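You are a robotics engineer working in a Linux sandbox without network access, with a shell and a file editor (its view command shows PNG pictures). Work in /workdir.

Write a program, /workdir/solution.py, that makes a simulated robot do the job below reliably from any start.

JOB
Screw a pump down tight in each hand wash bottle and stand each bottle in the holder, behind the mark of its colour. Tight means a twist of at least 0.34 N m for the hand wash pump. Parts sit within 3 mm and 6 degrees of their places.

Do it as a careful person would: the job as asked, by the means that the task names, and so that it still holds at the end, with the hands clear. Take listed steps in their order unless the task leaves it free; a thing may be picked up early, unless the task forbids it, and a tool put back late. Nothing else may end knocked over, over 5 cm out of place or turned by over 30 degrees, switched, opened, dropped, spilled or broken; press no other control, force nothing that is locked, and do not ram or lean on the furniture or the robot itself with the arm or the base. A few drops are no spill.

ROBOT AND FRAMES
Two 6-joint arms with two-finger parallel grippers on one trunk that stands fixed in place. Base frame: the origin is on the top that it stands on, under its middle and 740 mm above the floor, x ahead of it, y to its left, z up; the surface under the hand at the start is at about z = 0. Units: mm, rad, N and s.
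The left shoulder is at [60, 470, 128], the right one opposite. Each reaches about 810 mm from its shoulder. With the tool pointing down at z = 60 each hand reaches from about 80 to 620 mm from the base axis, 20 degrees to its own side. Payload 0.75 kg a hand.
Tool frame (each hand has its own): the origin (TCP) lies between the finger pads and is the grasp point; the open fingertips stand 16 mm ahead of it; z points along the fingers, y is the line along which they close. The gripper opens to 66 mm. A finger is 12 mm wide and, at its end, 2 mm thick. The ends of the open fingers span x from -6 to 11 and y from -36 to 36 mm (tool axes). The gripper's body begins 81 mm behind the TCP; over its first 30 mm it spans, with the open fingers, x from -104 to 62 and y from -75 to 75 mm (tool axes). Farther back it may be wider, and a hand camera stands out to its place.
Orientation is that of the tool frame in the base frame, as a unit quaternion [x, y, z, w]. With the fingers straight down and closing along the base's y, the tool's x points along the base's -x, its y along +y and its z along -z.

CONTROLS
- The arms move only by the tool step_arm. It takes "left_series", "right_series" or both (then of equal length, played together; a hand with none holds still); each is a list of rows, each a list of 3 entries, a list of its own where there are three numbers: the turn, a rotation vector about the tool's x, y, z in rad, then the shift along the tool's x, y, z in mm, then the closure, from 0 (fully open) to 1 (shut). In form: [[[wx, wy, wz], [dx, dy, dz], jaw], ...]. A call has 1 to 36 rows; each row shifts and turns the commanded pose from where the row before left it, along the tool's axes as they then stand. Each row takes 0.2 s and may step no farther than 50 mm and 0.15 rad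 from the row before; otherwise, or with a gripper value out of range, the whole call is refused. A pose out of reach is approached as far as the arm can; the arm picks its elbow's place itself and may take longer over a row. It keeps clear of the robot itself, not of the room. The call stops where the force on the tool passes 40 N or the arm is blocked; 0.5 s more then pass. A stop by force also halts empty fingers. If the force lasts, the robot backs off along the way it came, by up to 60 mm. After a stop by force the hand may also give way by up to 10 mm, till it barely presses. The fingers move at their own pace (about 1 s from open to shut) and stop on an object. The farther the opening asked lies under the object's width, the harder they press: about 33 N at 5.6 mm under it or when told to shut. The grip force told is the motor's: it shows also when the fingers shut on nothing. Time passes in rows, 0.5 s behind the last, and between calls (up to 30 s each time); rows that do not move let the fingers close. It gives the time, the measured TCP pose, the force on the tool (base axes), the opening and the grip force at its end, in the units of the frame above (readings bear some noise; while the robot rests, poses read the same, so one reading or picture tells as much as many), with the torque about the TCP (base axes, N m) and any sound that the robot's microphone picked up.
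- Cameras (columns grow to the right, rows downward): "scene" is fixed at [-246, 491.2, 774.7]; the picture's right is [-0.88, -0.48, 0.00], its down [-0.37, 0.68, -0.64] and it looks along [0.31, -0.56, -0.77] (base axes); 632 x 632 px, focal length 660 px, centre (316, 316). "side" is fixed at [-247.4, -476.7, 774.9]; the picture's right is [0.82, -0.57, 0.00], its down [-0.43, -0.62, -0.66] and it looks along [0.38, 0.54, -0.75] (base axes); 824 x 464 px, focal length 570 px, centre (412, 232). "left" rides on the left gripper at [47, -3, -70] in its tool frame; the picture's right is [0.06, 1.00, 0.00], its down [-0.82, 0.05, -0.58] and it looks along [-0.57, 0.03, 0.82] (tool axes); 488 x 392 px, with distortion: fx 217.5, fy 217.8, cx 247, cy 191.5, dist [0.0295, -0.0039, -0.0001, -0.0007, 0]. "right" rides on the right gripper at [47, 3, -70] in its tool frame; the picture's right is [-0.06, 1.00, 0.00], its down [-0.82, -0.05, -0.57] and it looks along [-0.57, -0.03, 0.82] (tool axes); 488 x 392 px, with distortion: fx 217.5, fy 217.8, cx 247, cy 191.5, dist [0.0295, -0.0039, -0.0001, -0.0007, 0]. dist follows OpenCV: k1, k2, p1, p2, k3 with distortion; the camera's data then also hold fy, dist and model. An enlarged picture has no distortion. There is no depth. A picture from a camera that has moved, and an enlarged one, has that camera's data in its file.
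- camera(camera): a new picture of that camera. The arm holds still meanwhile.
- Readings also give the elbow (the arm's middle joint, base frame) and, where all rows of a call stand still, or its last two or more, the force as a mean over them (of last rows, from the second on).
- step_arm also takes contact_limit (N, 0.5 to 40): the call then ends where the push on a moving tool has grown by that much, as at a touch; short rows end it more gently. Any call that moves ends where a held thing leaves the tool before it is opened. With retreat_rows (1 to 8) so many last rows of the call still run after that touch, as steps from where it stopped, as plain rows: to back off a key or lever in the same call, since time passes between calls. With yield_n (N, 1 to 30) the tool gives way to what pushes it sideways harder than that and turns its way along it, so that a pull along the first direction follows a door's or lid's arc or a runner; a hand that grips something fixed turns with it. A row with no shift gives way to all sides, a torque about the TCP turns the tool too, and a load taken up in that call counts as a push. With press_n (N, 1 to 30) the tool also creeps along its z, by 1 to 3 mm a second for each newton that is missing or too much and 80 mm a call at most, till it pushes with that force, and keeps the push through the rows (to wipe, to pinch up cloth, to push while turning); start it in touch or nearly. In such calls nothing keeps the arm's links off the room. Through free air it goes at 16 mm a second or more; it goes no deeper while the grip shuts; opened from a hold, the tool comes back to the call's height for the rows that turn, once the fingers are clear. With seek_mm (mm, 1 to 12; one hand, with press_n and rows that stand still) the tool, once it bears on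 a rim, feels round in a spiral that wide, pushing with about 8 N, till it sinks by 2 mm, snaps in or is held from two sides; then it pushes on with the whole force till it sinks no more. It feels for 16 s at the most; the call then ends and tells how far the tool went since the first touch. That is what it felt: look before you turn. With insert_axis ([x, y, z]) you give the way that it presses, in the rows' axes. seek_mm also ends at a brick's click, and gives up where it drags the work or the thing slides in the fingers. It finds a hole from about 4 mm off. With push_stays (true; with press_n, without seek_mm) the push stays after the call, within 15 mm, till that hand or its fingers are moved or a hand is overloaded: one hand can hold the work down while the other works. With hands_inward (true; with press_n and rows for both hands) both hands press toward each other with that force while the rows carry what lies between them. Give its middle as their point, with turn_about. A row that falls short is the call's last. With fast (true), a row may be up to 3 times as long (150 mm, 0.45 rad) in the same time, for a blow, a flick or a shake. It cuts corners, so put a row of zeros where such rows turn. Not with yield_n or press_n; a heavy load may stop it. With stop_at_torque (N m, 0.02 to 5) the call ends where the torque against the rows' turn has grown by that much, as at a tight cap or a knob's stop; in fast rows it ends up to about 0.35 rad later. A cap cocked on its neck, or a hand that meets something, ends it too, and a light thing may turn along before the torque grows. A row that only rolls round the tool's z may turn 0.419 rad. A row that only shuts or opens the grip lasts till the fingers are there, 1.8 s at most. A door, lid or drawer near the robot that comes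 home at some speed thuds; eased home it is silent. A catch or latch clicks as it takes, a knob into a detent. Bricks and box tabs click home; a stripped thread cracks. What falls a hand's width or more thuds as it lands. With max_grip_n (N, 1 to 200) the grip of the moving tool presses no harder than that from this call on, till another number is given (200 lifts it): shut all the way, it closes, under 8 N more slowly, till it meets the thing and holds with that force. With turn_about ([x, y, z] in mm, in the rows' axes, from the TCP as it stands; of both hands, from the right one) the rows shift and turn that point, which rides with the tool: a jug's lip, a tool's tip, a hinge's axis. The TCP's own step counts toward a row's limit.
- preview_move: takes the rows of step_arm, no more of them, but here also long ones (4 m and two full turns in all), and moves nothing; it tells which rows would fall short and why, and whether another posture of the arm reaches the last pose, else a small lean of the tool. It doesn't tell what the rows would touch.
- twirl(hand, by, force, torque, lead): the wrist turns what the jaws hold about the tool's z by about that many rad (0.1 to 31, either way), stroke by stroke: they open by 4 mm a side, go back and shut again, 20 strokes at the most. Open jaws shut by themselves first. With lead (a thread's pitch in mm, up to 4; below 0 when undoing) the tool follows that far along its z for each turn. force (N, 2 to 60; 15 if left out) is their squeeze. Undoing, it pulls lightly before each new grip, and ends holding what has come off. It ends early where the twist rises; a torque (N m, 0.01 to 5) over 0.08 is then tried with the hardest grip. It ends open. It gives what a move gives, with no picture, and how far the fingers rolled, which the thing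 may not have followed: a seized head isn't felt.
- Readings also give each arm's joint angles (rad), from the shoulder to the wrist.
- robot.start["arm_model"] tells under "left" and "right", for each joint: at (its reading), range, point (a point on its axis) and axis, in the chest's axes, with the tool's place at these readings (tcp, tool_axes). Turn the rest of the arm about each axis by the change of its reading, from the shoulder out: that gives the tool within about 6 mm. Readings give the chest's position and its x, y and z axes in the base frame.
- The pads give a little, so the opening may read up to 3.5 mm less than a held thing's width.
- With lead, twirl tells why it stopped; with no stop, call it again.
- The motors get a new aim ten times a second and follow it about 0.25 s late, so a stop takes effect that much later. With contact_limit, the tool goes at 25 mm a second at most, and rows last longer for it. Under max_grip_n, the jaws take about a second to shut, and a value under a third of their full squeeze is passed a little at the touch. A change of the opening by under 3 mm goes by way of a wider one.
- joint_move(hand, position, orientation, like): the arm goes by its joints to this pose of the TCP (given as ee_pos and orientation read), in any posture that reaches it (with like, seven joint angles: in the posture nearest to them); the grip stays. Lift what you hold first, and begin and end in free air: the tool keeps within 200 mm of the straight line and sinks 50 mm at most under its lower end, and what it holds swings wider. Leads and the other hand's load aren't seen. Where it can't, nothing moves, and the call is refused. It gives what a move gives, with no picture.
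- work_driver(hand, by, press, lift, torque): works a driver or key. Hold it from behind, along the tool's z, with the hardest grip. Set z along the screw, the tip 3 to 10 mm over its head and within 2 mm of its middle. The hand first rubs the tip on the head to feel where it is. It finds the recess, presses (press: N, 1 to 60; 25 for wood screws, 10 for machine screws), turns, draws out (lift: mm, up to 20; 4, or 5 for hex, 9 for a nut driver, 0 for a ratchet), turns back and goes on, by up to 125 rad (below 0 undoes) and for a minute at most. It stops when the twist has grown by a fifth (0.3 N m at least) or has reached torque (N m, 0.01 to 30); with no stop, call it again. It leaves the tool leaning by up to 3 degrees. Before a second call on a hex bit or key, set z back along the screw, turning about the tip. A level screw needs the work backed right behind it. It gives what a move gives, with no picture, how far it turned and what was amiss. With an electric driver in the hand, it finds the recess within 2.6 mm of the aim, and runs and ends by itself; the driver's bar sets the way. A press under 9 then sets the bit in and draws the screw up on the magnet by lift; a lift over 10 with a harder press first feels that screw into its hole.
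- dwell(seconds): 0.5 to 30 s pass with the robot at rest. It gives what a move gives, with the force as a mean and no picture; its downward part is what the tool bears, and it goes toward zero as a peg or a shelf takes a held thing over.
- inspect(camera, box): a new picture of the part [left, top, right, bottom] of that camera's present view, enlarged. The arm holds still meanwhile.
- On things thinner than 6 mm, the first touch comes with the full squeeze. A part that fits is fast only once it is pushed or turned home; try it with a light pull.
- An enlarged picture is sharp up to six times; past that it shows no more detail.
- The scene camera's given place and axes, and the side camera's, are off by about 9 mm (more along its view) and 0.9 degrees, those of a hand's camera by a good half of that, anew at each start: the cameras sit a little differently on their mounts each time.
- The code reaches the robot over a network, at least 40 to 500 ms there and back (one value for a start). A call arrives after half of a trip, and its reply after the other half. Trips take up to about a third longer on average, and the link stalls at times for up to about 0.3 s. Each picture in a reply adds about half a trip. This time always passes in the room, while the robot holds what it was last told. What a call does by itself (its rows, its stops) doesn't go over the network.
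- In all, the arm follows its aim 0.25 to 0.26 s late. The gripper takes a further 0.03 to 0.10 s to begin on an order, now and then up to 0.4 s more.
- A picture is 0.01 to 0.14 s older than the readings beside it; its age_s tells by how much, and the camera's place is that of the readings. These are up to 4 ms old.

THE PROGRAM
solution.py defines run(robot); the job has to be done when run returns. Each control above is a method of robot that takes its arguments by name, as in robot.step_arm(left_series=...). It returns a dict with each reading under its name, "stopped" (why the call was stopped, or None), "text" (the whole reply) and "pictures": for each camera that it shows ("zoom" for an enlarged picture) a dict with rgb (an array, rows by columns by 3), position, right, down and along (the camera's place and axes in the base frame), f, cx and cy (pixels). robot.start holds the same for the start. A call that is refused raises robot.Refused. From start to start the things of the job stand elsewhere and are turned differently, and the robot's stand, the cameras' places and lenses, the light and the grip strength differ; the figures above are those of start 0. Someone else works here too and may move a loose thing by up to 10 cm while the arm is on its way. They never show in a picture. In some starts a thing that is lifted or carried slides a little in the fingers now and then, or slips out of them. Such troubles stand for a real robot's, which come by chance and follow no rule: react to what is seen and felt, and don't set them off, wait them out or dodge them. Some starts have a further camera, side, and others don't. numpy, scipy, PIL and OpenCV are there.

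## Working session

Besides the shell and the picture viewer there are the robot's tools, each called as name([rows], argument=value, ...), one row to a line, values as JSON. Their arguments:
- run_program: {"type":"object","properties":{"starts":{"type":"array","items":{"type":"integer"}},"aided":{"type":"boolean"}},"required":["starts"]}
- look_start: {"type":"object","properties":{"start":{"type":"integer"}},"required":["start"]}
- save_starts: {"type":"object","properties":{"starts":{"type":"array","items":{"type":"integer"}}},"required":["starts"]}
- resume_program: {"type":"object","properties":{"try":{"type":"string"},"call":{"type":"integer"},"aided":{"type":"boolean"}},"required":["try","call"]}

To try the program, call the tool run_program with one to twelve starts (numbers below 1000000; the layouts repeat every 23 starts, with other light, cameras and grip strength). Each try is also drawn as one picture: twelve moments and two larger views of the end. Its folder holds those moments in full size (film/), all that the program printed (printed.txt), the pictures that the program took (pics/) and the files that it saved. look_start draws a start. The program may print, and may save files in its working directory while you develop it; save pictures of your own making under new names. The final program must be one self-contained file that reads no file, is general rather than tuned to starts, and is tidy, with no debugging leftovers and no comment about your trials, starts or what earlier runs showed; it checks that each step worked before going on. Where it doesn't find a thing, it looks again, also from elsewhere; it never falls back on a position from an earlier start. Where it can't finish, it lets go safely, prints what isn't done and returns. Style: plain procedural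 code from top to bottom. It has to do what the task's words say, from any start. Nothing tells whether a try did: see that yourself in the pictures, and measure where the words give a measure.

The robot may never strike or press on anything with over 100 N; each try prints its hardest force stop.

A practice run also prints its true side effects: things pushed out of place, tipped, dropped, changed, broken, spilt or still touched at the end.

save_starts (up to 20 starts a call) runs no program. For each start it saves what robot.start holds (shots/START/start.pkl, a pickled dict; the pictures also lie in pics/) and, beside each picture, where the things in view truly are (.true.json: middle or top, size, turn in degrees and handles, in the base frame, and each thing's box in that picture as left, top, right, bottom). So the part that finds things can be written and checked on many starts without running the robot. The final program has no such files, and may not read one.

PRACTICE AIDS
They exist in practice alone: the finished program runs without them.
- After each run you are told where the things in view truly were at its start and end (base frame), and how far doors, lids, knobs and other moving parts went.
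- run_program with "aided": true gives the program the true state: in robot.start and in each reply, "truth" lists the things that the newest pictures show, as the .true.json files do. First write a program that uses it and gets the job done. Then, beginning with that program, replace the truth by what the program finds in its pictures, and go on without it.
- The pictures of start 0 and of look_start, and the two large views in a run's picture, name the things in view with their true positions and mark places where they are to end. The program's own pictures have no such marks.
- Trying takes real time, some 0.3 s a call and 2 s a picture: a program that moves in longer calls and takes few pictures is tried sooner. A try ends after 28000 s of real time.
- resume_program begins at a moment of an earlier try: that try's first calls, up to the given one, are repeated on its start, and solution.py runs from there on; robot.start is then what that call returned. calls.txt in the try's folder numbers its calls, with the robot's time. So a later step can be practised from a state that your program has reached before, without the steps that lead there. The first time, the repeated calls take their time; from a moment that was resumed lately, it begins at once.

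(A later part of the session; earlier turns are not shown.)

```bash
cd /workdir && cat src/80_work.py
```

```text
# ---------------------------------------------------------------- taking, carrying and setting down

# How high things are carried over the table, and over the holder.
LOW_CARRY, HIGH_CARRY = 18.0, 41.0


def sight(hand, name):
    """Looks closely at a thing from where the hand is. Notes its place and returns the view."""
    T = S["things"][name]
    view = picture(hand, corners(name, T, 15))
    found = match(view, name, T, share=0.4)
    log("sight", hand, name, found and (found[0][:3, 3], found[0][:3, 3] - T[:3, 3], found[1], found[2]))
    if found and found[1] > 0.65:
        S["things"][name] = found[0]
    elif not (found and np.linalg.norm((found[0] - T)[:3, 3]) < 3 or recheck(picture(hand), [name])):
        raise Trouble(f"the {name} is not where it was")
    return view


def grasp(hand, name, grip, thickness):
    """Slides the open hand to a grip and closes it."""
    if slide(hand, grip, 6, within=1.0):
        raise Trouble(f"the {hand} hand met something on its way to the {name}")
    log("at grip", untwist(inv(grip) @ tool(hand)))
    if abs(set_jaws(hand, 0) - thickness) > 4:
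        raise Trouble(f"the {name} is not in the {hand} hand")
    S[hand]["held width"] = width(hand)
    log("gripped", untwist(inv(grip) @ tool(hand)), *ft(hand))


def holding(hand):
    """Whether the fingers are still as far apart as when they gripped."""
    return S[hand]["jaw"] == 1 and width(hand) > 0.7 * S[hand]["held width"] - 0.5


def take(hand, name, grip_at, opening, thickness):
    """Closes a hand on a thing. grip_at gives the tool's pose from the thing's."""
    def before(distance):
        return backed(grip_at(S["things"][name]), distance)

    def check_room():
        if grip_leeway(hand, [before(0)], (name, "table"), opening)[0] < -4:
            raise Trouble(f"the {hand} hand has no room at the {name}")

    if abs(width(hand) - opening) > 3:
        set_jaws(hand, opening)
    check_room()
    way = np.vstack(route(hand, [angles(hand), ik(hand, before(70))[0]], 22))
    for q in way[chain(hand, way)[0][:, 2, 3] > 180][-1:]:
        travel(hand, q)
    watch()
    for _ in range(3):
        check_room()
        travel(hand, ik(hand, before(70))[0])
        sight(hand, name)
        if np.linalg.norm((before(70) - tool(hand))[:3, 3]) < 14:
            break
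    check_room()
    slide(hand, before(32), within=2.0)
    sight(hand, name)
    if np.linalg.norm((before(32) - tool(hand))[:3, 3]) > 9:
        raise Trouble(f"the {name} has moved under the hand")
    grasp(hand, name, before(0), thickness)


def pick(hand, name, grip):
    """Takes hold of a thing in order to carry it, at a grip given in the thing's frame."""
    take(hand, name, lambda T: T @ grip, *jaws_for(name, grip))
    T = S["things"][name]
    S[hand].update(load={name: inv(tool(hand)) @ T}, home=at_rest(name, T), laden=kind(name) == "bottle")


def in_hand(hand, name):
    """Checks that a thing is still held, and measures how it lies. Returns the grip in its frame."""
    if not holding(hand):
        raise Trouble(f"the {name} has slipped out of the hand")
    T = where(name)
    view = picture(hand, corners(name, T, 12))
    found = held_fit(view, name, T, tool(hand))
    log("in hand", name, untwist(inv(tool(hand)) @ found[0] @ inv(T) @ tool(hand)) * [57, 57, 57, 1, 1, 1], found[0][:3, 3], found[1], found[2], *ft(hand))
    if found[1] < 0.55:
        raise Trouble(f"the {name} does not lie in the hand as it should")
    S[hand]["load"][name] = inv(tool(hand)) @ found[0]
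    return inv(S[hand]["load"][name])


def bring(hand, name, T, speed=5, within=None):
    """Takes a held thing along a straight line to a pose."""
    if slide(hand, T @ inv(S[hand]["load"][name]), speed, within):
        raise Trouble(f"the {hand} arm was stopped while it held the {name}")


def release(hand, distance=70):
    """Opens a hand and draws it back along its fingers."""
    for name in S[hand]["load"]:
        S["things"][name] = at_rest(name, where(name))
    opening = OPEN if S[hand]["steadies"] else max(AJAR, width(hand))
    S[hand].update(load={}, laden=False, steadies=None)
    set_jaws(hand, opening)
    slide(hand, backed(tool(hand), distance))


def carry(hand, name, goal, height):
    """Lifts a held thing and takes it, level, to above a pose."""
    start = at_rest(name, where(name))
    start[2, 3] = at_rest(name, flat(*TABLE[0]) @ start)[2, 3]
    bring(hand, name, moved(start, height * UP))
    grip = in_hand(hand, name)
    if np.linalg.norm((where(name) - moved(start, height * UP))[:3, 3]) > 3:
        bring(hand, name, moved(start, height * UP))
    run_legs(hand, level_route(hand, grip, start, goal, height), 16)
    in_hand(hand, name)


def set_down(hand, name, goal, within=2.0):
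    """Lowers a held thing to a pose in which it rests, and lets go."""
    bring(hand, name, moved(goal, 3 * UP), within=within)
    S[hand]["laden"] = False
    bring(hand, name, moved(goal, -1.0 * UP), 2)
    log("down", (where(name) - goal)[:3, 3], *ft(hand))
    release(hand)
    sight(hand, name)


def lower_into_pocket(hand, bottle):
    """Stands a bottle that hangs over the holder in its pocket."""
    for attempt in range(7):
        if not recheck(picture(hand), ["holder"]):
            watch()
        in_hand(hand, bottle)
        goal = pocket(bottle)
        if np.linalg.norm((goal - where(bottle))[:2, 3]) > 12:
            raise Trouble("the holder has moved")
        aim = moved(goal, 1.8 * (attempt > 1) * heading(2.4 * attempt))
        bring(hand, bottle, moved(aim, (HOLDER_TOP + 4 - POCKET_FLOOR) * UP), 3, within=0.8)
        log("over", (where(bottle) - goal)[:3, 3], *ft(hand))
        bring(hand, bottle, moved(aim, (HOLDER_TOP - 7 - POCKET_FLOOR) * UP), 2)
        log("into", (where(bottle) - goal)[:3, 3], *ft(hand))
        in_hand(hand, bottle)
        if where(bottle)[2, 3] < HOLDER_TOP - 3.5:
            return set_down(hand, bottle, moved(levelled(where(bottle)), POCKET_FLOOR * UP), None)
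        bring(hand, bottle, moved(goal, (HIGH_CARRY - 4 - POCKET_FLOOR) * UP))
    raise Trouble(f"the {bottle} does not go into its pocket")


def shift(name, goals, heights, end=set_down):
    """Carries a thing to one of some poses, as low as it can, if need be by way of a stopover."""
    for hand in HANDS:
        if S[hand]["jaw"] < 1 and tool(hand)[2, 3] < 150:
            park(hand)
    for stopover in (True, False):
        for height in heights:
            last = plan = plan_carry(name, goals, height)
            if not plan and stopover and kind(name) == "bottle":
                plan = plan_stopover(name, goals, height)
            if plan:
                break
        else:
            raise Trouble(f"no hand can carry the {name} to its place")
        hand, grip, goal = plan
        log("SHIFT", name, hand, goal[:3, 3], height, bool(last), grip)
        park(OTHER[hand])
        pick(hand, name, grip)
        carry(hand, name, goal, height)
        if last:
            return end(hand, name, goal)
        set_down(hand, name, goal)


# ---------------------------------------------------------------- fitting a pump

# The twist that counts as tight, and the wrist's own friction that shows in its reading.
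TIGHT, WRIST_FRICTION = 0.34, 0.06
PITCH = 3.2


def steady(hand, bottle, azimuth):
    """Grips a standing bottle from the side."""
    take(hand, bottle, lambda T: side_grip(T[:3, 3], azimuth), OPEN, 55.5)
    S[hand]["steadies"] = bottle


def sink(hand, pump, T):
    """Lowers a held pump gently to a pose. Returns whether it got there upright."""
    slide(hand, T @ inv(S[hand]["load"][pump]), 5, contact_limit=15)
    in_hand(hand, pump)
    off = (where(pump) - T)[:3, 3]
    return np.linalg.norm(off) < 7 and off[2] < 4 and lean(where(pump)) < 0.12


def circle(hand, T, radius):
    """Takes the tool once round a pose, level, at that distance."""
    follow(hand, ik(hand, [moved(T, radius * heading(angle)) for angle in np.arange(0, 7.5, 0.45)]))


def seat(hand, pump, T):
    """Gets the collar of a pump that is at T over the neck, circling on the rim if it rests there."""
    bring(hand, pump, T, 3, within=0.8)
    aim = moved(T, (ON_RIM - 3.5 - T[2, 3]) * UP) @ inv(S[hand]["load"][pump])
    slide(hand, aim, 3)
    for radius in (1.5, 2.5, 3.5, 4.5, 3.0, None):
        in_hand(hand, pump)
        here = where(pump)
        if here[2, 3] < ON_RIM - 2:
            bring(hand, pump, moved(here, (ON_NECK - here[2, 3]) * UP), 2)
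            return True
        if not radius or lean(here) > 0.12:
            return False
        log("circle", radius)
        circle(hand, aim, radius)


def insert(hand, pump, bottle):
    """Takes a lying pump and lowers it into a steadied bottle till its collar rests on the neck."""
    pick(hand, pump, fitting_grip(hand, pump)[0])
    bring(hand, pump, moved(where(pump), -35 * tool(hand)[:3, 2]))
    grip = in_hand(hand, pump)
    room = insertion_leeway(hand, S["things"][bottle][:3, 3], grip, (bottle, pump))
    best = (np.minimum(room, 25) + 0.2 * (np.roll(room, 1) + np.roll(room, -1)).clip(0, 40)).argmax()
    if room[best] < 4:
        raise Trouble(f"the {hand} hand has no room over the {bottle}")

    def over(height):
        """The pump's pose at a height; higher up it is the bent tube's end that is amid the neck."""
        T = flat(*S["things"][bottle][:2, 3], CIRCLE[best], height)
        return moved(T, -3 * (height > 170) * T[:3, 0])

    travel(hand, ik(hand, over(ABOVE_NECK) @ grip)[0], 30)
    for _ in range(3):
        in_hand(hand, pump)
        sight_neck(hand, bottle)
        bring(hand, pump, over(ABOVE_NECK - 10), within=1.5)
        if all(sink(hand, pump, over(height)) for height in (198, 150)) and seat(hand, pump, over(ON_RIM + 5)):
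            S["collar"][bottle] = ON_NECK
            S["things"][bottle] = levelled(where(pump))
            S[hand]["load"] = {}
            S["pumps"].remove(pump)
            del S["things"][pump]
            return release(hand, 45)
        bring(hand, pump, moved(where(pump), (ABOVE_NECK - where(pump)[2, 3]) * UP))
        in_hand(hand, pump)
        bring(hand, pump, over(ABOVE_NECK))
    raise Trouble(f"the {pump} does not go into the {bottle}")


def sight_neck(hand, bottle):
    """Measures a steadied bottle's place past the pump that hangs over it."""
    T = S["things"][bottle]
    view, neck = picture(hand, corners(bottle, T, 10)), bottle.replace("bottle", "neck")
    fits = [fit(view, neck, moved(T, [x, y, 0]), [0.005, 0.005, 0, 4, 4, 1], (2, 1.5, 1.2), own=[bottle])
            for x in (-3, 0, 3) for y in (-3, 0, 3)]
    found = max(fits, key=lambda result: result[1] - 0.03 * np.linalg.norm((result[0] - T)[:2, 3]))
    log("neck", found[0][:3, 3] - T[:3, 3], found[1], found[2])
    if found[1] > 0.75 and found[2] > 40:
        S["things"][bottle] = levelled(found[0])


def sight_collar(hand, bottle):
    """Measures the pump in a bottle: notes its height and its nozzle's way, and returns its lean."""
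    T = note_collar(sight(hand, bottle), bottle, S["collar"][bottle])
    if T is None:
        raise Trouble(f"the pump does not sit in the {bottle} as it should")
    return lean(T)


def twist_felt(hand):
    """The torque against the hand's clockwise roll, as the wrist's motor reads it."""
    axis = Rotation.from_quat(S["now"][hand + "_orientation"]).as_matrix()[:, 2]
    return -np.dot(S["now"][hand + "_torque"], axis)


def take_collar(hand, bottle, way):
    """Grips a pump's collar from above, with the wrist wound back for a stroke that way (1 is clockwise)."""
    def wound(turn):
        roll = way * SENSE[hand] * ik(hand, standing_grip(bottle, S["things"][bottle], turn))[0, 5]
        return roll if roll > 0.05 - ROLL else np.inf

    for _ in range(2):
        turn = min((0, np.pi), key=wound)
        travel(hand, ik(hand, backed(standing_grip(bottle, S["things"][bottle], turn), 48))[0], margin=10)
        sight_collar(hand, bottle)
        grip = standing_grip(bottle, S["things"][bottle], turn)
        if abs(ik(hand, grip)[0, 5] - angles(hand)[5]) < 0.4:
            break
    grasp(hand, "collar", grip, COLLAR)


def ease_off_rim(hand):
    """Circles a gripped collar that rests on the neck's rim, so that it drops over the neck."""
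    aim = moved(tool(hand), -3.5 * UP)
    for radius in (1.5, 2.5, 3.5, 4.5):
        circle(hand, aim, radius)
    release(hand, 48)


def stroke(hand, bottle, way, readings):
    """Rolls the gripped pump till the wrist is at its end, the pump is tight or the fingers slip.

    Adds each twist felt to readings, and returns how far it rolled since the twist began to rise.
    """
    start, T = tool(hand), S["things"][bottle]
    first = ik(hand, start)[0, 5]
    rolled, rise, span = 0.0, 0.0, ROLL - way * SENSE[hand] * first
    while rolled < span - 0.01 and rise < 0.85:
        firm = way > 0 and len(readings) > 0 and readings[-1] > idle_twist(readings) + 0.09
        angle = min(0.07 if firm else 0.25 if len(readings) > 20 else 0.35, span - rolled)
        rolled, rise = rolled + angle, rise + angle if firm else 0.0
        Q = ik(hand, moved(start, -way * (0.8 + PITCH * (rolled - rise) / (2 * np.pi)) * UP)).repeat(3, 0)
        Q[:, 5] = first + way * SENSE[hand] * (rolled - angle * np.array([2, 1, 0]) / 3)
        if follow(hand, Q) or not holding(hand):
            raise Trouble(f"the {hand} hand lost its hold on the pump")
        readings.append(twist_felt(hand))
        log("roll", rolled, rise, readings[-1], (tool(hand) - start)[:3, 3], *ft(hand), "|", *ft(OTHER[hand])[:4])
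        if way > 0 and readings[-1] > tight_reading(readings) + 0.1:
            break
    S["things"][bottle] = T @ flat(0, 0, -way * rolled)
    S["collar"][bottle] -= way * PITCH * (rolled - rise) / (2 * np.pi)
    release(hand, 48)
    return rise


def idle_twist(readings):
    """What the wrist reads while the pump runs freely on its thread."""
    return np.clip(np.median(readings), 0.08, 0.2)


def tight_reading(readings):
    """What the wrist reads at the least twist that counts as tight."""
    return TIGHT + max(WRIST_FRICTION, idle_twist(readings) - 0.06)


def screw(hand, bottle):
    """Turns the pump in a steadied bottle, stroke by stroke, till it is down and tight."""
    readings, slips = [], 0
    for _ in range(12):
        take_collar(hand, bottle, 1)
        if S["collar"][bottle] > ON_RIM - 2.5:
            ease_off_rim(hand)
            continue
        slips += stroke(hand, bottle, 1, readings) > 0.8
        peak, least = max(readings), tight_reading(readings)
        if peak < least + (0.1 if slips < 2 else 0.03):
            continue
        if sight_collar(hand, bottle) < 0.06 and S["collar"][bottle] < ON_NECK - 2.8:
            log("TIGHT", bottle, peak, least, S["collar"][bottle])
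            return S["tight"].add(bottle)
        for _ in range(2):
            take_collar(hand, bottle, -1)
            stroke(hand, bottle, -1, [])
        readings, slips = [], 0
    raise Trouble(f"the pump in the {bottle} does not get tight")


def next_pump(bottle):
    """The free pump for a bottle, such that both bottles have short ways to their pumps."""
    others = [other for other in BOTTLES if other != bottle and other not in S["collar"]]

    def apart(a, b):
        return np.sum((S["things"][a] - S["things"][b])[:2, 3] ** 2)

    return min(S["pumps"], key=lambda pump: apart(bottle, pump) - sum(apart(other, pump) for other in others))


def fit_pump(bottle):
    """Brings a bottle to where both hands can work on it, and screws a pump into it."""
    pump = None if bottle in S["collar"] else next_pump(bottle)
    top = near_hand(S["things"][pump or bottle][:3, 3])
    for _ in range(3):
        handy = not pump or fitting_grip(top, pump, (bottle, "arm"))[1] > 12
        station = next(stations(bottle, pump, top), None) if handy else None
        if station or not pump:
            break
        shift(pump, clearing_spots(bottle, pump, top), [LOW_CARRY, HIGH_CARRY])
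    if not station:
        raise Trouble(f"there is no place to work on the {bottle}")
    place, azimuth = station
    log("STATION", bottle, pump, top, place, azimuth)
    if np.linalg.norm(place[:2] - S["things"][bottle][:2, 3]) > 1:
        shift(bottle, [flat(*place[:2], yaw) for yaw in sorted(CIRCLE, key=abs)], [LOW_CARRY, HIGH_CARRY])
    park(top)
    steady(OTHER[top], bottle, azimuth)
    mark("steadied " + bottle)
    if pump:
        insert(top, pump, bottle)
    screw(top, bottle)
    park(top)
    release(OTHER[top])
    park(OTHER[top])
    mark("fitted " + bottle)
```

```bash
cd /workdir && cat src/10_head.py src/30_move.py src/90_main.py
```

```text
"""Screws a pump into each hand wash bottle and stands each bottle in the holder.

Lengths are in mm and angles in rad. A pose is a 4 x 4 matrix in the base frame.
"""
from contextlib import contextmanager
from itertools import islice

import cv2
import numpy as np
from scipy.optimize import least_squares
from scipy.sparse.csgraph import dijkstra
from scipy.spatial.distance import cdist
from scipy.spatial.transform import Rotation

HANDS = ("left", "right")
OTHER = {"left": "right", "right": "left"}
COLOURS = ("blue", "purple")
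UP = np.array([0.0, 0.0, 1.0])

# What the program knows: the robot, its last readings, each arm's state and the things found.
S = {}


class Trouble(Exception):
    """A step did not work; the message says which."""


# ---------------------------------------------------------------- geometry

def unit(v):
    return np.asarray(v, float) / np.linalg.norm(v)


def rot(v):
    return cv2.Rodrigues(np.asarray(v, float))[0]


def pose(R, p):
    T = np.eye(4)
    T[:3, :3], T[:3, 3] = R, p
    return T


def inv(T):
    return pose(T[:3, :3].T, -T[:3, :3].T @ T[:3, 3])


def apply(T, P):
    return np.asarray(P, float) @ T[:3, :3].T + T[:3, 3]


def twist(v):
    """The pose that turns by the rotation vector v[:3] and shifts by v[3:]."""
    return pose(rot(v[:3]), v[3:])


def untwist(T):
    return np.r_[Rotation.from_matrix(T[:3, :3]).as_rotvec(), T[:3, 3]]


def frame(p, z, x):
    """The pose at p with its z along z and its x as near to x as may be."""
    z = unit(z)
    x = unit(np.asarray(x, float) - z * np.dot(x, z))
    return pose(np.c_[x, np.cross(z, x), z], p)


def flat(x, y, yaw=0.0, z=0.0):
    return pose(rot([0, 0, yaw]), [x, y, z])


def moved(T, shift):
    return pose(T[:3, :3], T[:3, 3] + shift)


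def heading(angle):
    return np.array([np.cos(angle), np.sin(angle), 0.0])


def bearing(v):
    return np.arctan2(v[1], v[0])


def wrap(angle):
    return (angle + np.pi) % (2 * np.pi) - np.pi


def levelled(T):
    return flat(T[0, 3], T[1, 3], bearing(T[:3, 0]))


def lean(T):
    return np.arccos(np.clip(T[2, 2], -1, 1))


# ---------------------------------------------------------------- moving the soft joints

# How far each joint trails its command through friction.
FRICTION = np.array([4.0, 9.0, 8.5, 4.0, 2.5, 5.0]) * 1e-3


def sag(hand, Q):
    """How far the shoulder and the elbow come to rest below their commands."""
    T, elbow, wrist = chain(hand, Q)
    out = np.c_[np.cos(SENSE[hand] * Q[:, 0]), np.sin(SENSE[hand] * Q[:, 0])]
    e, w, t = (((P - SHOULDER[hand])[:, :2] * out).sum(1) for P in (elbow, wrist, T[:, :3, 3]))
    load = 0.35 * S[hand]["laden"]
    forearm = (1.25 + load) * (w - e) + (0.38 + load) * (t - w)
    drop = np.zeros_like(Q)
    drop[:, 1] = 2.4e-5 * ((2.25 + load) * e + forearm)
    drop[:, 2] = 2.6e-5 * forearm
    return drop


def rest_command(hand):
    """The command under which the arm would rest where it is now."""
    q = motor_angles(hand)
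    return q - sag(hand, q[None])[0]


def step(hand, rows, **options):
    S["now"] = S["robot"].step_arm(**{hand + "_series": rows}, **options)
    return S["now"]["stopped"]


def follow(hand, Q, **options):
    """Runs through rows of true joint angles, one in 0.2 s. Returns why it stopped, or None."""
    arm = S[hand]
    Q = np.atleast_2d(Q) - arm["offset"]
    last, commands = motor_angles(hand), [arm["command"]]
    for q, drop in zip(Q, sag(hand, Q)):
        arm["drag"] = np.clip(arm["drag"] + 4 * (q - last), -FRICTION, FRICTION)
        commands.append(q - drop + arm["drag"])
        last = q
    T = chain(hand, np.array(commands))[0]
    rows = []
    for a, b in zip(T, T[1:]):
        d = untwist(inv(a) @ b)
        n = int(max(np.linalg.norm(d[:3]) / 0.145, np.linalg.norm(d[3:]) / 49)) + 1
        for k in range(n):
            shift = rot(-d[:3] * k / n) @ d[3:] / n
            rows.append([(d[:3] / n).tolist(), shift.tolist(), arm["jaw"]])
    for i in range(0, len(rows), 36):
        stopped = step(hand, rows[i:i + 36], **options)
        if stopped:
            arm["command"], arm["drag"] = rest_command(hand), np.zeros(6)
            return stopped
    arm["command"] = commands[-1]
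    return None


def paced(hand, Q, speed):
    """Rows along a path of joint angles, at speed mm a row, with a soft start and stop."""
    Q = np.array(Q)
    T = chain(hand, Q)[0]
    length = np.maximum(np.linalg.norm(np.diff(T[:, :3, 3], axis=0), axis=1),
                        260 * np.abs(np.diff(Q, axis=0)).max(1))
    along = np.r_[0, np.cumsum(length + 1e-9)]
    n = int(np.ceil(along[-1] / speed)) + 3
    k = np.arange(n)
    s = np.cumsum(np.minimum(1, np.minimum((k + 1) / 2.5, ((n - k) / 4) ** 1.5)))
    return np.array([np.interp(s / s[-1] * along[-1], along, column) for column in Q.T]).T


def line(hand, A, B):
    """Joint angles along the straight line from one tool pose to another."""
    d = untwist(inv(A) @ B)
    n = int(max(np.linalg.norm(d[:3]) / 0.06, np.linalg.norm(d[3:]) / 10)) + 2
    return ik(hand, [A @ twist(d * t) for t in np.linspace(0, 1, n)])


def settle(hand, q, within=1.0):
    """Nudges an arm in free air till its TCP is that near to where the joint angles put it."""
    for _ in range(4):
        error = angles(hand) - q
        miss = np.linalg.norm(tool(hand)[:3, 3] - fk(hand, q)[:3, 3])
        if S.get('verbose'): log('  settle',hand,tool(hand)[:3,3]-fk(hand,q)[:3,3],error*1000,*ft(hand))
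        if miss < within and np.abs(error).max() < 0.02:
            return
        if miss > 2.5 or np.abs(error).max() > 0.02:
            S[hand]["command"] = S[hand]["command"] + 0.8 * error
        if follow(hand, [q, q]):
            raise Trouble(f"the {hand} arm was stopped near where it is sent")
    if np.linalg.norm(tool(hand)[:3, 3] - fk(hand, q)[:3, 3]) > 4 + 3 * within:
        if "robot's body" in S["now"]["text"]:
            S[hand]["barred"].append(q)
        raise Trouble(f"the {hand} arm does not get to where it is sent")


def slide(hand, T, speed=10, within=None, **options):
    """Moves the tool along a straight line. Returns why it stopped, or None."""
    Q = line(hand, tool(hand), T)
    if slack(hand, Q).min() < -0.04:
        raise Trouble(f"a pose is out of the {hand} arm's reach")
    stopped = follow(hand, paced(hand, Q, speed), **options)
    if within and not stopped:
        settle(hand, Q[-1], within)
    return stopped


def set_jaws(hand, opening, **options):
    """Opens or shuts the fingers, and returns the opening that they come to."""
    S[hand]["jaw"] = max(1 - opening / OPEN, 0.0)
    still = [[0, 0, 0], [0, 0, 0], S[hand]["jaw"]]
    step(hand, [still], **options)
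    for _ in range(4):
        before = width(hand)
        step(hand, [still])
        if abs(width(hand) - before) < 0.4:
            break
    return width(hand)


# ---------------------------------------------------------------- the job

def begin(robot):
    """Sets up the state, and draws both hands up and back from the things."""
    S.update(robot=robot, now=robot.start, lens=robot.start["pictures"], random=np.random.default_rng(0),
             things={}, pumps=list(PUMPS), collar={}, tight=set(), aligned=[], floor=120.0,
             setbacks=0)
    S["fixed"] = {camera: given_eye(data) for camera, data in S["lens"].items() if camera not in HANDS}
    for hand in HANDS:
        S[hand] = dict(jaw=0.0, drag=np.zeros(6), load={}, laden=False, steadies=None, barred=[])
        set_errors(hand, np.zeros(18))
        S[hand]["command"] = rest_command(hand)
    for hand in HANDS:
        T = tool(hand)
        goal = SHOULDER[hand] + 270 * heading(bearing(T[:3, 3] - SHOULDER[hand])) + 212 * UP
        follow(hand, paced(hand, line(hand, T, pose(T[:3, :3], goal)), 36))


def standing_right(bottle):
    """Whether a bottle, as last seen, stands in its pocket."""
    if bottle not in S["tight"] or not {bottle, "holder"} <= set(S["things"]):
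        return False
    return np.linalg.norm((S["things"][bottle] - pocket(bottle))[:2, 3]) < 8


def put_back(hand, name):
    """Returns a held thing to where it was taken from."""
    home = S[hand]["home"]
    if kind(name) == "bottle":
        carry(hand, name, home, HIGH_CARRY if where(name)[2, 3] > LOW_CARRY + 5 or name in S["tight"] else LOW_CARRY)
    elif where(name)[2, 3] > 100:
        bring(hand, name, moved(where(name), max(ABOVE_NECK - where(name)[2, 3], 0) * UP))
        travel(hand, ik(hand, moved(home, 25 * UP) @ inv(S[hand]["load"][name]))[0], 30)
    else:
        carry(hand, name, home, max(where(name)[2, 3] - home[2, 3], LOW_CARRY))
    set_down(hand, name, home)


def let_go():
    """Sets down what the hands hold, frees them and takes them up; the steadying hand goes last."""
    S["floor"] = 0.0
    for hand in sorted(HANDS, key=lambda hand: S[hand]["steadies"] is not None):
        for free in (put_back_load, open_up, park):
            try:
                free(hand)
            except Trouble as trouble:
                print("While letting go:", trouble)


def put_back_load(hand):
    for name in list(S[hand]["load"]):
        if holding(hand):
            put_back(hand, name)


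def open_up(hand):
    if S[hand]["jaw"] == 1 or tool(hand)[2, 3] < 150:
        release(hand, 50)


def work():
    """Does all that is still to be done; raises Trouble where a step fails."""
    if "measured" not in S:
        for hand in HANDS:
            park(hand)
        S["floor"] = 120.0
        sweep(["leaflet", "holder"])
        calibrate()
        S["measured"] = True
    survey()
    for camera in S["fixed"]:
        if camera not in S["aligned"]:
            align(camera)
    mark("surveyed")
    order = BOTTLES[::-1] if S["setbacks"] % 2 else BOTTLES
    for bottle in order:
        if bottle not in S["tight"]:
            fit_pump(bottle)
    for bottle in order:
        if not standing_right(bottle):
            shift(bottle, [pocket(bottle)], [HIGH_CARRY], lambda hand, name, _: lower_into_pocket(hand, name))
            mark("stood " + bottle)
    survey()
    if not all(standing_right(bottle) for bottle in BOTTLES):
        raise Trouble("a bottle is not in its pocket")


def run(robot):
    begin(robot)
    while S["setbacks"] < 8:
        try:
            work()
            print("Both pumps are tight and both bottles stand in the holder.")
            return
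        except Trouble as trouble:
            print("Trouble:", trouble)
            S["setbacks"] += 1
            let_go()
    for bottle in BOTTLES:
        if bottle not in S["tight"]:
            print(f"Not done: the {bottle} has no tight pump.")
        if not standing_right(bottle):
            print(f"Not done: the {bottle} is not in the holder.")
```

```bash
cd /workdir && cat src/20_kin.py src/40_room.py src/70_plan.py
```

```text
# ---------------------------------------------------------------- the arms' kinematics

SHOULDER = {"left": np.array([60.0, 470.0, 128.0]), "right": np.array([60.0, -470.0, 128.0])}
SENSE = {"left": -1.0, "right": 1.0}
UPPER_ARM = np.array([59.55, 0.0, 300.0])
FOREARM, WRIST_TO_TCP = 300.0, 199.8
# The joints' ranges, less a margin; the elbow and the wrist also keep off their straight postures.
LOW = np.array([-2.9, -1.7, 0.42, -2.95, 0.25, -2.98])
HIGH = np.array([2.9, 1.17, 3.0, 2.95, 2.15, 2.98])
# The wrist's roll is planned between minus and plus this angle.
ROLL = 2.85
OPEN = 66.0


def turns(axis, angles):
    R = np.zeros((len(angles), 3, 3))
    i, j = (axis + 1) % 3, (axis + 2) % 3
    R[:, axis, axis] = 1
    R[:, i, i] = R[:, j, j] = np.cos(angles)
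    R[:, j, i] = np.sin(angles)
    R[:, i, j] = -np.sin(angles)
    return R


def chain(hand, Q):
    """Tool poses, elbows and wrists for rows of joint angles."""
    Q, s = np.atleast_2d(Q), SENSE[hand]
    R = turns(2, s * Q[:, 0]) @ turns(1, Q[:, 1])
    elbow = SHOULDER[hand] + R @ UPPER_ARM
    R = R @ turns(1, Q[:, 2])
    wrist = elbow + FOREARM * R[:, :, 2]
    T = np.tile(np.eye(4), (len(Q), 1, 1))
    T[:, :3, :3] = R @ turns(2, s * Q[:, 3]) @ turns(1, Q[:, 4]) @ turns(2, s * Q[:, 5])
    T[:, :3, 3] = wrist + WRIST_TO_TCP * T[:, :3, 2]
    base = S[hand]["base"]
    return base @ T, apply(base, elbow), apply(base, wrist)


def fk(hand, q):
    return chain(hand, q)[0][0]


def ik(hand, T):
    """Rows of joint angles (elbow up, wrist bent forward) for tool poses; NaN out of reach."""
    T, s = inv(S[hand]["base"]) @ np.reshape(T, (-1, 4, 4)), SENSE[hand]
    w = T[:, :3, 3] - WRIST_TO_TCP * T[:, :3, 2] - SHOULDER[hand]
    d, upper = np.linalg.norm(w, axis=1), np.linalg.norm(UPPER_ARM)
    yaw, slope = np.arctan2(w[:, 1], w[:, 0]), np.arccos(w[:, 2] / d)
    with np.errstate(invalid="ignore"):
        q2 = slope - np.arccos((upper ** 2 + d ** 2 - FOREARM ** 2) / (2 * upper * d))
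        fore = slope + np.arccos((FOREARM ** 2 + d ** 2 - upper ** 2) / (2 * FOREARM * d))
    q2 -= np.arctan2(UPPER_ARM[0], UPPER_ARM[2])
    M = turns(1, -fore) @ turns(2, -yaw) @ T[:, :3, :3]
    return np.c_[s * yaw, q2, fore - q2, s * np.arctan2(M[:, 1, 2], M[:, 0, 2]),
                 np.arccos(np.clip(M[:, 2, 2], -1, 1)), s * np.arctan2(M[:, 2, 1], -M[:, 2, 0])]


def slack(hand, Q):
    """How far each row of true joint angles is from its nearest limit; below 0 out of reach."""
    Q = np.atleast_2d(Q) - S[hand]["offset"]
    return np.nan_to_num(np.minimum(Q - LOW, HIGH - Q).min(1), nan=-1.0)


def motor_angles(hand):
    """The joints as the motors read them, made finer by the TCP's reading."""
    now = S["now"]
    q = np.array(now[hand + "_joint angles"])[[0, 1, 3, 4, 5, 6]]
    P = chain(hand, q + np.r_[np.zeros((1, 6)), 1e-4 * np.eye(6)])[0][:, :3, 3]
    J = (P[1:] - P[0]).T / 1e-4
    miss = apply(S[hand]["base"], now[hand + "_ee_pos"]) - P[0]
    return q + J.T @ np.linalg.solve(J @ J.T + 1e4 * np.eye(3), miss)


def angles(hand):
    return motor_angles(hand) + S[hand]["offset"]


def tool(hand):
    return fk(hand, angles(hand))


def width(hand):
    return S["now"][hand + "_grip_width"]


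# ---------------------------------------------------------------- keeping clear

# Balls (x, y, z, radius) that cover the gripper's body, a bottle and a pump in their own frames.
# A bottle's frame is at its foot. A pump's is amid its collar, z to the head and x along the nozzle.
BALLS = {
    "gripper": [(x, y, -90, 20) for x in (-8, 10) for y in (-58, -29, 0, 29, 58)]
    + [(52, 0, -86, 12), (48, 0, -100, 14), (0, 0, -125, 32), (0, 0, -165, 35), (0, 0, -200, 38),
       (-42, 0, -122, 20), (-80, 10, -122, 27), (-80, -10, -122, 27), (-98, 0, -126, 15)],
    "bottle": [(18 * np.cos(a), 18 * np.sin(a), 12, 12) for a in np.arange(6) * np.pi / 3]
    + [(0, 0, 36, 31), (0, 0, 66, 31), (0, 0, 100, 16)],
    "pump": [(0, 0, 0, 17), (0, 0, 22, 13), (18, 0, 25, 8), (36, 0, 23, 8), (0, 0, -22, 8),
             (0, 0, -38, 5), (1, 0, -53, 4), (2, 0, -68, 4), (3, 0, -83, 4), (4, 0, -97, 4)],
}
FINGER = [(1, 2, 11, 5), (1, 4, 0, 7), (1, 9, -14, 11), (-9, 14, -30, 11), (9, 14, -30, 11),
          (-16, 18, -46, 12), (16, 18, -46, 12), (-21, 20, -61, 12), (21, 20, -61, 12)]
ARM_BALLS = 11
HOLDER_HALF = np.array([95.0, 50.0, 14.0])
LEAFLET_HALF = np.array([210.0, 97.0, 133.0])
LEAFLET_FACE = unit([0.0, -265.0, 160.0])


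def kind(name):
    return name.split()[-1]


def placed(T, name):
    """The balls (x, y, z, radius) of a thing at T; those of a bottle include the pump that is in it."""
    balls = np.array(BALLS[kind(name)], float)
    if name in S["collar"]:
        balls = np.r_[balls, np.add(BALLS["pump"][:4], [0, 0, S["collar"][name], 0])]
    return np.c_[apply(T, balls[:, :3]), balls[:, 3]]


def ball_gap(a, b):
    return (cdist(a[:, :3], b[:, :3]) - a[:, 3:] - b[:, 3]).min()


def where(name):
    """A thing's pose, also while it is carried."""
    for hand in HANDS:
        if name in S[hand]["load"]:
            return tool(hand) @ S[hand]["load"][name]
    return S["things"][name]


def arm_balls(hand, Q, opening=OPEN, loaded=True):
    """Centres (for each row of joint angles) and radii of balls that cover an arm and its load."""
    T, elbow, wrist = chain(hand, Q)
    fingers = [(x, side * (opening / 2 + y), z, r) for x, y, z, r in FINGER for side in (-1, 1)]
    loads = [placed(held, name) for name, held in S[hand]["load"].items() if loaded]
    balls = np.vstack([fingers, BALLS["gripper"], *loads])
    P = balls[:, :3] @ T[:, :3, :3].transpose(0, 2, 1) + T[:, None, :3, 3]
    upper = SHOULDER[hand] + np.linspace(0.5, 1, 4)[:, None] * (elbow - SHOULDER[hand])[:, None]
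    fore = elbow[:, None] + np.linspace(0.1, 0.9, 7)[:, None] * (wrist - elbow)[:, None]
    return np.concatenate([P, upper, fore], 1), np.r_[balls[:, 3], [50] * 4, [36] * 7]


def beyond(D):
    """The distance from a solid, given how far points lie outside each pair of its faces."""
    return np.linalg.norm(np.maximum(D, 0), axis=-1) + np.minimum(D.max(-1), 0)


def room_gap(P, skip=()):
    """Distances of points from the wall, the robot's mast and all behind it, its feet, the holder and the leaflet."""
    foot, mast = np.array([0.0, 0.0, 90.0]), np.array([-160.0, 0.0, 470.0])
    along = np.clip((P - foot) @ mast / (mast @ mast), 0, 1.3)
    gaps = [630 - P[..., 0], 600 - np.abs(P[..., 1]),
            np.linalg.norm(P - foot - along[..., None] * mast, axis=-1) - 26,
            np.where(P[..., 0] < along * mast[0], np.abs(P[..., 1]), np.inf)]
    side = np.abs(P[..., 1]) - SHOULDER["left"][1]
    from_mast, from_shoulder = np.hypot(P[..., 0], P[..., 1]), np.hypot(P[..., 0] - SHOULDER["left"][0], side)
    for out, top in ((from_mast - 48, 100), (from_shoulder - 104, 12), (from_shoulder - 63, 80),
                     (from_shoulder - 42, 160), (np.maximum(np.abs(side) - 46, P[..., 0]), 54)):
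        gaps.append(beyond(np.stack([out, P[..., 2] - top], -1)))
    for name, half in (("holder", HOLDER_HALF), ("leaflet", LEAFLET_HALF)):
        if name in S["things"] and name not in skip:
            L = apply(inv(S["things"][name]), P)
            gap = beyond(np.abs(L - half[2] * UP) - half)
            if name == "leaflet":
                gap = np.maximum(gap, (L + [0, half[1], 0]) @ LEAFLET_FACE)
            gaps.append(gap)
    return np.min(gaps, 0)


def guard_gap(hand, Q, opening):
    """How far a gripper is from the drum round its arm's foot, and from other poses, that the robot bars."""
    half = ([(x, opening / 2 + 10, z) for x in (-10, 12) for z in (0, -35, -70)] + [(-24, 70, -86), (18, 70, -86)]
            + [(x, y, z) for x in (-92, 48) for y in (0, 21) for z in (-90, -135)])
    T = chain(hand, Q - S[hand]["offset"])[0]
    P = np.r_[half, np.multiply(half, [1, -1, 1])] @ T[:, :3, :3].transpose(0, 2, 1) + T[:, None, :3, 3]
    out = np.linalg.norm((P - SHOULDER[hand])[..., :2], axis=-1)
    gap = beyond(np.stack([out - 114, P[..., 2] - 104], -1)).min(1)
    for q in S[hand]["barred"]:
        gap = np.minimum(gap, 200 * np.abs(Q - q).max(1) - 25)
    return gap


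def clearance(hand, Q, skip=(), opening=OPEN, other=None):
    """The arm's least distance from anything, for rows of joint angles.

    skip names things, "table" or "arm" (the other one) to leave out; other is where that arm is.
    """
    P, radii = arm_balls(hand, np.nan_to_num(Q), opening)
    gap = room_gap(P, skip)
    q, own = np.nan_to_num(np.atleast_2d(Q)), P[:, :-ARM_BALLS] - SHOULDER[hand]
    upper = (turns(2, SENSE[hand] * q[:, 0]) @ turns(1, q[:, 1]))[:, None, :, 2]
    along = np.clip((own * upper).sum(-1, keepdims=True), 0, UPPER_ARM[2])
    gap[:, :-ARM_BALLS] = np.minimum(gap[:, :-ARM_BALLS], np.linalg.norm(own - along * upper, axis=-1) - 25)
    if "table" not in skip:
        gap = np.minimum(gap, P[..., 2] - S["floor"])
    carried = [name for h in HANDS for name in S[h]["load"]]
    balls = [placed(T, name) for name, T in S["things"].items()
             if kind(name) in BALLS and name not in skip and name not in carried]
    if "arm" not in skip:
        centres, sizes = arm_balls(OTHER[hand], angles(OTHER[hand]) if other is None else other)
        balls.append(np.c_[centres[0], sizes])
    if balls:
        balls = np.vstack(balls)
        near = (cdist(P.reshape(-1, 3), balls[:, :3]) - balls[:, 3]).min(1)
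        gap = np.minimum(gap, near.reshape(gap.shape))
    return np.minimum((gap - radii).min(1), guard_gap(hand, q, opening))


def leeway(hand, poses, skip=(), opening=OPEN, other=None):
    """The clearance at tool poses; less where a joint nears its limit, and below 0 out of reach."""
    Q = ik(hand, np.array(poses))
    room = 250 * slack(hand, Q)
    reached = room > 0
    if reached.any():
        room[reached] = np.minimum(room[reached], clearance(hand, Q[reached], skip, opening, other))
    return room


def route(hand, ends, margin, skip=(), joints=np.asarray):
    """Legs of a path that keeps the margin, except near its two ends, as rows of joint angles.

    The ends are joint angles, or any other numbers that the function joints turns into such.
    Where no such path is found, it settles for a smaller margin.
    """
    for share, tries in ((1.0, 250), (0.75, 400), (0.5, 900)):
        legs = find_route(hand, np.array(ends), share * margin, skip, joints, tries)
        if legs:
            return legs
    raise Trouble(f"the {hand} arm finds no free way")


def find_route(hand, ends, margin, skip, joints, tries):
    """Grows random trees of free legs from both ends till they meet. Returns the way, shortened, or None."""
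    random, size = S["random"], ends.shape[1]
    opening = 32.0 if S[hand]["load"] else width(hand)
    at_ends = clearance(hand, joints(ends), skip, opening) - 2

    def between(a, b):
        return np.linspace(a, b, int(np.abs(b - a).max() / 0.035) + 2)

    def free(a, b):
        X = between(a, b)[::-1]
        Q, need = joints(X), np.minimum(margin, (at_ends + 50 * cdist(X, ends, "chebyshev")).min(1))
        return (slack(hand, Q).min() > -0.05 and np.abs(np.diff(Q, axis=0)).max() < 0.4 and
                all((clearance(hand, Q[k::4], skip, opening) >= need[k::4]).all() for k in range(min(4, len(Q)))))

    def nearest(tree, point):
        return min(tree, key=lambda way: np.abs((way[-1] - point) * [1, 1, 0.7, 0.5, 0.5, 0.3][:size]).sum())

    def shortened(way):
        if len(way) < 2:
            return way
        return way[:1] + shortened(way[next(k for k in range(len(way))[::-1] if k == 1 or free(way[0], way[k])):])

    trees, way = [[[end]] for end in ends], list(ends) if free(*ends) else None
    for k in range(0 if way else tries):
        aim = ends[0] + np.clip(random.uniform(-0.6, 1.6), 0, 1) * (ends[1] - ends[0])
        aim = aim + random.normal(0, random.uniform(0.15, 0.8), size)
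        branch = nearest(trees[k % 2], aim)
        tip = branch[-1] + (aim - branch[-1]) * min(random.uniform(0.1, 0.6) / np.abs(aim - branch[-1]).max(), 1)
        if free(branch[-1], tip):
            trees[k % 2].append(branch + [tip])
            other = nearest(trees[1 - k % 2], tip)
            if free(tip, other[-1]):
                way = (branch + [tip] + other[::-1])[::-1 if k % 2 else 1]
                break
    if not way:
        return None
    for _ in range(4):
        way = shortened([point for a, b in zip(way, way[1:]) for point in np.linspace(a, b, 4)[:3]] + way[-1:])[::-1]
    return [joints(between(a, b)) for a, b in zip(way, way[1:])]


def run_legs(hand, legs, speed):
    """Runs along the legs of a route, at speed mm a row."""
    stopped = follow(hand, np.vstack([paced(hand, leg, speed) for leg in legs] + [legs[-1][-1]]))
    if stopped:
        raise Trouble(f"the {hand} arm was stopped on its way: {stopped}")
    settle(hand, legs[-1][-1], 3.0)


def travel(hand, goal, speed=36, margin=22.0, skip=()):
    """Takes the arm through free air to a row of joint angles."""
    if slack(hand, goal)[0] < -0.04:
        raise Trouble(f"a pose is out of the {hand} arm's reach")
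    if np.abs(angles(hand) - goal).max() > 0.02:
        run_legs(hand, route(hand, [angles(hand), goal], margin, skip), speed)


# ---------------------------------------------------------------- choosing grips and places

# How the steadying hand leans and how high it grips; how high the TCP is on a bottle's neck.
SIDE_LEAN, SIDE_HEIGHT, NECK_GRIP = 0.235, 52.0, 115.0
# How high a collar's middle is as the tube clears the neck, as it meets the rim and as it rests on the thread.
ABOVE_NECK, ON_RIM, ON_NECK = 230.0, 119.7, 112.5
# A collar's thickness, the fingers' opening round it or a neck, and where a pump is taken by its tube.
COLLAR, AJAR, TUBE_GRIP = 30.5, 45.0, -72.0
CIRCLE = np.arange(-12, 12) * np.pi / 12
PLACES = np.array([[x, y, 0.0] for x in range(-20, 330, 15) for y in range(-360, 361, 15)])


def backed(T, distance):
    return moved(T, -distance * T[:3, 2])


def side_grip(place, azimuth):
    ahead = np.cos(SIDE_LEAN) * heading(azimuth) - np.sin(SIDE_LEAN) * UP
    return frame(place + SIDE_HEIGHT * UP, ahead, -UP)


def top_grip(point, azimuth, tilt=0.0):
    """A pose that points down, with its x toward the azimuth, and leans that way by tilt."""
    return frame(point, -UP, heading(azimuth)) @ pose(rot([0, -tilt, 0]), 0)


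def lying_grip(T, tilt, turn=0.0, cant=0.0, along=0.0):
    """A pose on a pump that lies at T, that far along from its collar. cant leans it across the pump."""
    grip = top_grip(T[:3, 3] + along * T[:3, 2], bearing(T[:3, 2]) + turn, tilt) @ pose(rot([cant, 0, 0]), 0)
    return backed(grip, 6 + 12 * abs(cant))


def jaws_for(name, grip):
    """The opening on the way to a grip, given in the thing's frame, and the thickness that is gripped."""
    if kind(name) == "pump" and grip[2, 3] < TUBE_GRIP / 2:
        return 20.0, 4.0
    return AJAR, 24.5 if kind(name) == "bottle" and name not in S["collar"] else COLLAR


def standing_grip(bottle, T, turn, tilt=0.0):
    """A pose on the collar of the pump in a bottle at T, with the nozzle between the fingers."""
    return backed(top_grip(T[:3, 3] + S["collar"][bottle] * UP, bearing(T[:3, 0]) + turn, tilt), 7)


def grip_leeway(hand, grips, skip, opening=AJAR, other=None, backs=(0, 35, 70), lifts=()):
    """The least leeway along the straight way in to each of some grips, and at some heights over it."""
    poses = [P for T in grips for P in [moved(T, lift * UP) for lift in lifts] + [backed(T, back) for back in backs]]
    room = leeway(hand, poses, skip, opening, other).reshape(len(grips), -1).min(1)
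    jumps = np.abs(np.diff(ik(hand, np.array(poses)).reshape(len(grips), -1, 6), axis=1)).max((1, 2))
    return np.where(jumps < 0.7, room, np.minimum(room, -1.0))


def fitting_grip(hand, pump, skip=(), other=None):
    """The best grip for taking a lying pump to a bottle, in the pump's frame, and its leeway."""
    T = S["things"][pump]
    grips = [lying_grip(T, tilt) for tilt in (0.58, 0.5, 0.42)]
    room = grip_leeway(hand, grips, (pump, "table", *skip), other=other, backs=(0, 35, 70, 105))
    best = (np.minimum(room, 18) - 2 * np.arange(len(grips))).argmax()
    return inv(T) @ grips[best], room[best]


def insertion_leeway(hand, place, grip, skip, other=None):
    """The leeway for lowering a pump into a bottle and drawing the hand back, for each yaw in CIRCLE."""
    down, up = ([flat(*place[:2], yaw, z) @ grip for yaw in CIRCLE] for z in (ON_NECK, ABOVE_NECK))
    swing = np.abs(ik(hand, np.array(down)) - ik(hand, np.array(up))).max(1)
    room = np.minimum(grip_leeway(hand, down, skip, other=other, backs=(0, 45)), leeway(hand, up, skip, AJAR, other))
    return np.where(swing < 0.9, room, -1.0)


def screwing_room(hand, place, skip):
    """The least clearance of a hand that rolls all round on a collar at place."""
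    Q = ik(hand, top_grip(place + ON_NECK * UP, 0.0)).repeat(len(CIRCLE), 0)
    Q[:, 5] = CIRCLE
    return clearance(hand, Q, skip, AJAR).min()


def spot_gaps(name, poses):
    """How far a thing would be from the table's edge and all else, at each of some poses."""
    balls, poses = placed(np.eye(4), name), np.array(poses)
    P = balls[:, :3] @ poses[:, :3, :3].transpose(0, 2, 1) + poses[:, None, :3, 3]
    others = np.vstack([placed(T, other) for other, T in S["things"].items() if kind(other) in BALLS and other != name])
    near = (cdist(P.reshape(-1, 3), others[:, :3]) - others[:, 3]).min(1).reshape(P.shape[:2])
    return (np.minimum(np.minimum(near, P[..., 0] - TABLE[0, 0]), room_gap(P)) - balls[:, 3]).min(1)


@contextmanager
def supposing(poses):
    """For a while, takes things to be at other poses, or away where the pose is None."""
    real = S["things"]
    S["things"] = {name: T for name, T in {**real, **poses}.items() if T is not None}
    try:
        yield
    finally:
        S["things"] = real


def workable(bottle, pump, top, place, azimuth, margin=12):
    """Whether one hand can steady a bottle at a place while the other, top, fetches the pump and screws it in."""
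    side, hold, skip = OTHER[top], side_grip(place, azimuth), (bottle, "table", "arm")
    if grip_leeway(side, [hold], skip, OPEN)[0] < 9 or screwing_room(top, place, skip) < 12:
        return False
    if not pump:
        return True
    T, other = S["things"][pump], ik(side, hold)
    with supposing({bottle: flat(*place[:2])}):
        grip, free = fitting_grip(top, pump, other=other)
    lifted = np.vstack([placed(moved(T, -back * (T @ grip)[:3, 2]), pump) for back in (0, 40, 80)])
    centres, radii = arm_balls(side, other)
    free = min(free, ball_gap(lifted, np.c_[centres[0], radii]) - 5)
    return free > margin and insertion_leeway(top, place, grip, (bottle, pump), other).max() > margin


def stations(bottle, pump, top):
    """Yields (place, azimuth of the steadying hand) for work on a bottle, best first. pump may be None."""
    side, skip = OTHER[top], (bottle, "table", "arm")
    places = np.r_[[S["things"][bottle][:3, 3] * [1, 1, 0]], PLACES]
    gaps = spot_gaps(bottle, [flat(*place[:2]) for place in places])
    apart = cdist(places, places)
    way = dijkstra(apart * (apart < 35) * (gaps > 11), indices=0).clip(0, 1000)
    near = (gaps > 14) & (np.linalg.norm((places - SHOULDER[top])[:, :2], axis=1) < 500) & (way < (400 if pump else 2000))
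    tries = [(k, bearing(places[k] - SHOULDER[side]) + turn) for k in np.flatnonzero(near)
             for turn in np.arange(-1.2, 1.21, 0.12)]
    room = leeway(side, [side_grip(places[k], azimuth) for k, azimuth in tries], skip) if tries else []
    merit = [min(free, gaps[k], 22) - 0.02 * way[k] + (8 if pump else 100) * (k == 0) + 0.08 * min(places[k, 0], 40)
             + S["random"].uniform(0, 4 * S["setbacks"]) for free, (k, _) in zip(room, tries)]
    for i in [i for i in np.argsort(merit)[::-1] if room[i] > 9][:300]:
        place, azimuth = places[tries[i][0]], tries[i][1]
        if workable(bottle, pump, top, place, azimuth):
            yield place, azimuth


def pump_spots(pump, hand):
    """Poses to which a lying pump may be shifted for the hand to take it well, best first."""
    T = at_rest(pump, S["things"][pump])
    centred = moved(T, -T[:3, 3] * [1, 1, 0])
    spots = [(flat(x, y, turn) @ centred, turn) for x, y, _ in PLACES[::3] for turn in CIRCLE[::2]
             if np.hypot(x - T[0, 3], y - T[1, 3]) < 330 and near_hand([x, y]) == hand]
    gaps = spot_gaps(pump, [spot for spot, _ in spots])
    spots = [(*spots[k], gaps[k]) for k in np.flatnonzero(gaps > 15)]
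    room = grip_leeway(hand, [lying_grip(spot, 0.58) for spot, _, _ in spots], (pump, "table", "arm"))
    merit = [min(gap, 50) + min(free, 40) + 0.05 * spot[0, 3] - 0.1 * np.linalg.norm((spot - T)[:3, 3])
             - 4 * abs(turn) + S["random"].uniform(0, 10) for (spot, turn, gap), free in zip(spots, room)]
    return [spots[i][0] for i in np.argsort(merit)[::-1] if room[i] > 18]


def clearing_spots(bottle, pump, top):
    """Poses to which a pump may be shifted so that there is a good station for the bottle."""
    with supposing({pump: None}):
        free = list(islice(stations(bottle, None, top), 120))
    spots, good = pump_spots(pump, top)[:600], []

    def suits(spot, place, azimuth):
        with supposing({pump: spot}):
            return spot_gaps(bottle, [flat(*place[:2])])[0] > 25 and workable(bottle, pump, top, place, azimuth, 15)

    for place, azimuth in free[::len(free) // 12 + 1]:
        good += islice((spot for spot in spots if suits(spot, place, azimuth)), 30)
        if len(good) > 8:
            break
    return good or list(S["random"].permutation(spots)[:60])


def carrying_grips(name):
    """The poses in which a hand may take a thing from above, each with a penalty."""
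    T = S["things"][name]
    if kind(name) == "pump":
        return [(lying_grip(T, tilt, turn, cant, along), 10 * abs(tilt) + turn + 16 * abs(cant) - 0.06 * along)
                for turn, along in ((0, 0), (np.pi, 0), (np.pi, TUBE_GRIP)) for cant in (-0.25, 0, 0.25)
                for tilt in np.arange(-0.6, 0.61, 0.2)]
    if name in S["collar"]:
        return [(standing_grip(name, T, turn, tilt), 25 * abs(tilt)) for turn in (0, np.pi)
                for tilt in np.arange(-0.45, 0.46, 0.15)]
    return [(top_grip(T[:3, 3] + NECK_GRIP * UP, azimuth, tilt), 40 * abs(tilt))
            for azimuth in CIRCLE for tilt in (-0.2, 0, 0.2)]


def level_route(hand, grip, start, goal, height):
    """Legs of a way that takes a held thing, level and that high, from above one pose to above another."""
    held = moved(start, -start[:3, 3] * [1, 1, 0]) @ grip

    def joints(X):
        return ik(hand, np.array([flat(300 * x, 300 * y, turn, height) @ held for x, y, turn in X]))

    ends = np.array([[*start[:2, 3] / 300, 0], [*goal[:2, 3] / 300, bearing((goal @ inv(start))[:3, 0])]])
    if np.nanmax(np.abs(np.diff(joints(np.linspace(*ends, 40))[:, 5])), initial=0) > np.pi:
        ends[1, 2] -= 2 * np.pi * np.sign(ends[1, 2])
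    return route(hand, ends, 9, ("table", "arm"), joints)


def plan_carry(name, goals, height):
    """A hand, its grip in the thing's frame and one of the goals that it can carry it to; or None."""
    T, skip = at_rest(name, S["things"][name]), (name, "table", "arm")
    grips, choices = carrying_grips(name), []
    for hand in HANDS if goals else ():
        for grip, penalty in grips:
            free = grip_leeway(hand, [grip], skip, jaws_for(name, inv(T) @ grip)[0], lifts=[height])[0]
            first = ik(hand, grip)[0]
            if free < 0 or abs(first[5]) > ROLL:
                continue
            ends = np.array(goals) @ inv(T) @ grip
            for k, (room, last) in enumerate(zip(grip_leeway(hand, ends, skip, lifts=[height]), ik(hand, ends))):
                if room > 6 and abs(last[5]) < ROLL:
                    merit = min(free, 25) + min(room, 25) - penalty - 2 * np.abs(last - first).sum() - 10 * k / len(goals)
                    merit += S["random"].uniform(0, 4 * S["setbacks"])
                    choices.append((merit, hand, inv(T) @ grip, goals[k]))
    for _, hand, grip, goal in sorted(choices, key=lambda choice: -choice[0])[:8]:
        S[hand]["load"] = {name: inv(grip)}
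        try:
            level_route(hand, grip, T, goal, height)
            return hand, grip, goal
        except Trouble:
            continue
        finally:
            S[hand]["load"] = {}
    return None


def plan_stopover(bottle, goals, height):
    """A plan that takes a bottle to a free spot from which it can be carried on to a goal; or None."""
    here, end = S["things"][bottle], goals[0]
    spots = [flat(x, y, bearing(end[:3, 0])) for x, y, _ in PLACES[::2] if np.hypot(*(here[:2, 3] - [x, y])) > 25]
    spots = [spot for spot, gap in zip(spots, spot_gaps(bottle, spots)) if gap > 15]
    spots.sort(key=lambda spot: abs(spot[1, 3]) + 0.3 * np.linalg.norm((spot - end)[:2, 3]) + S["random"].uniform(0, 120))
    for spot in spots[:12]:
        with supposing({bottle: spot}):
            onward = plan_carry(bottle, goals, height)
        plan = onward and plan_carry(bottle, [spot], height)
        if plan:
            return plan
    return None
```

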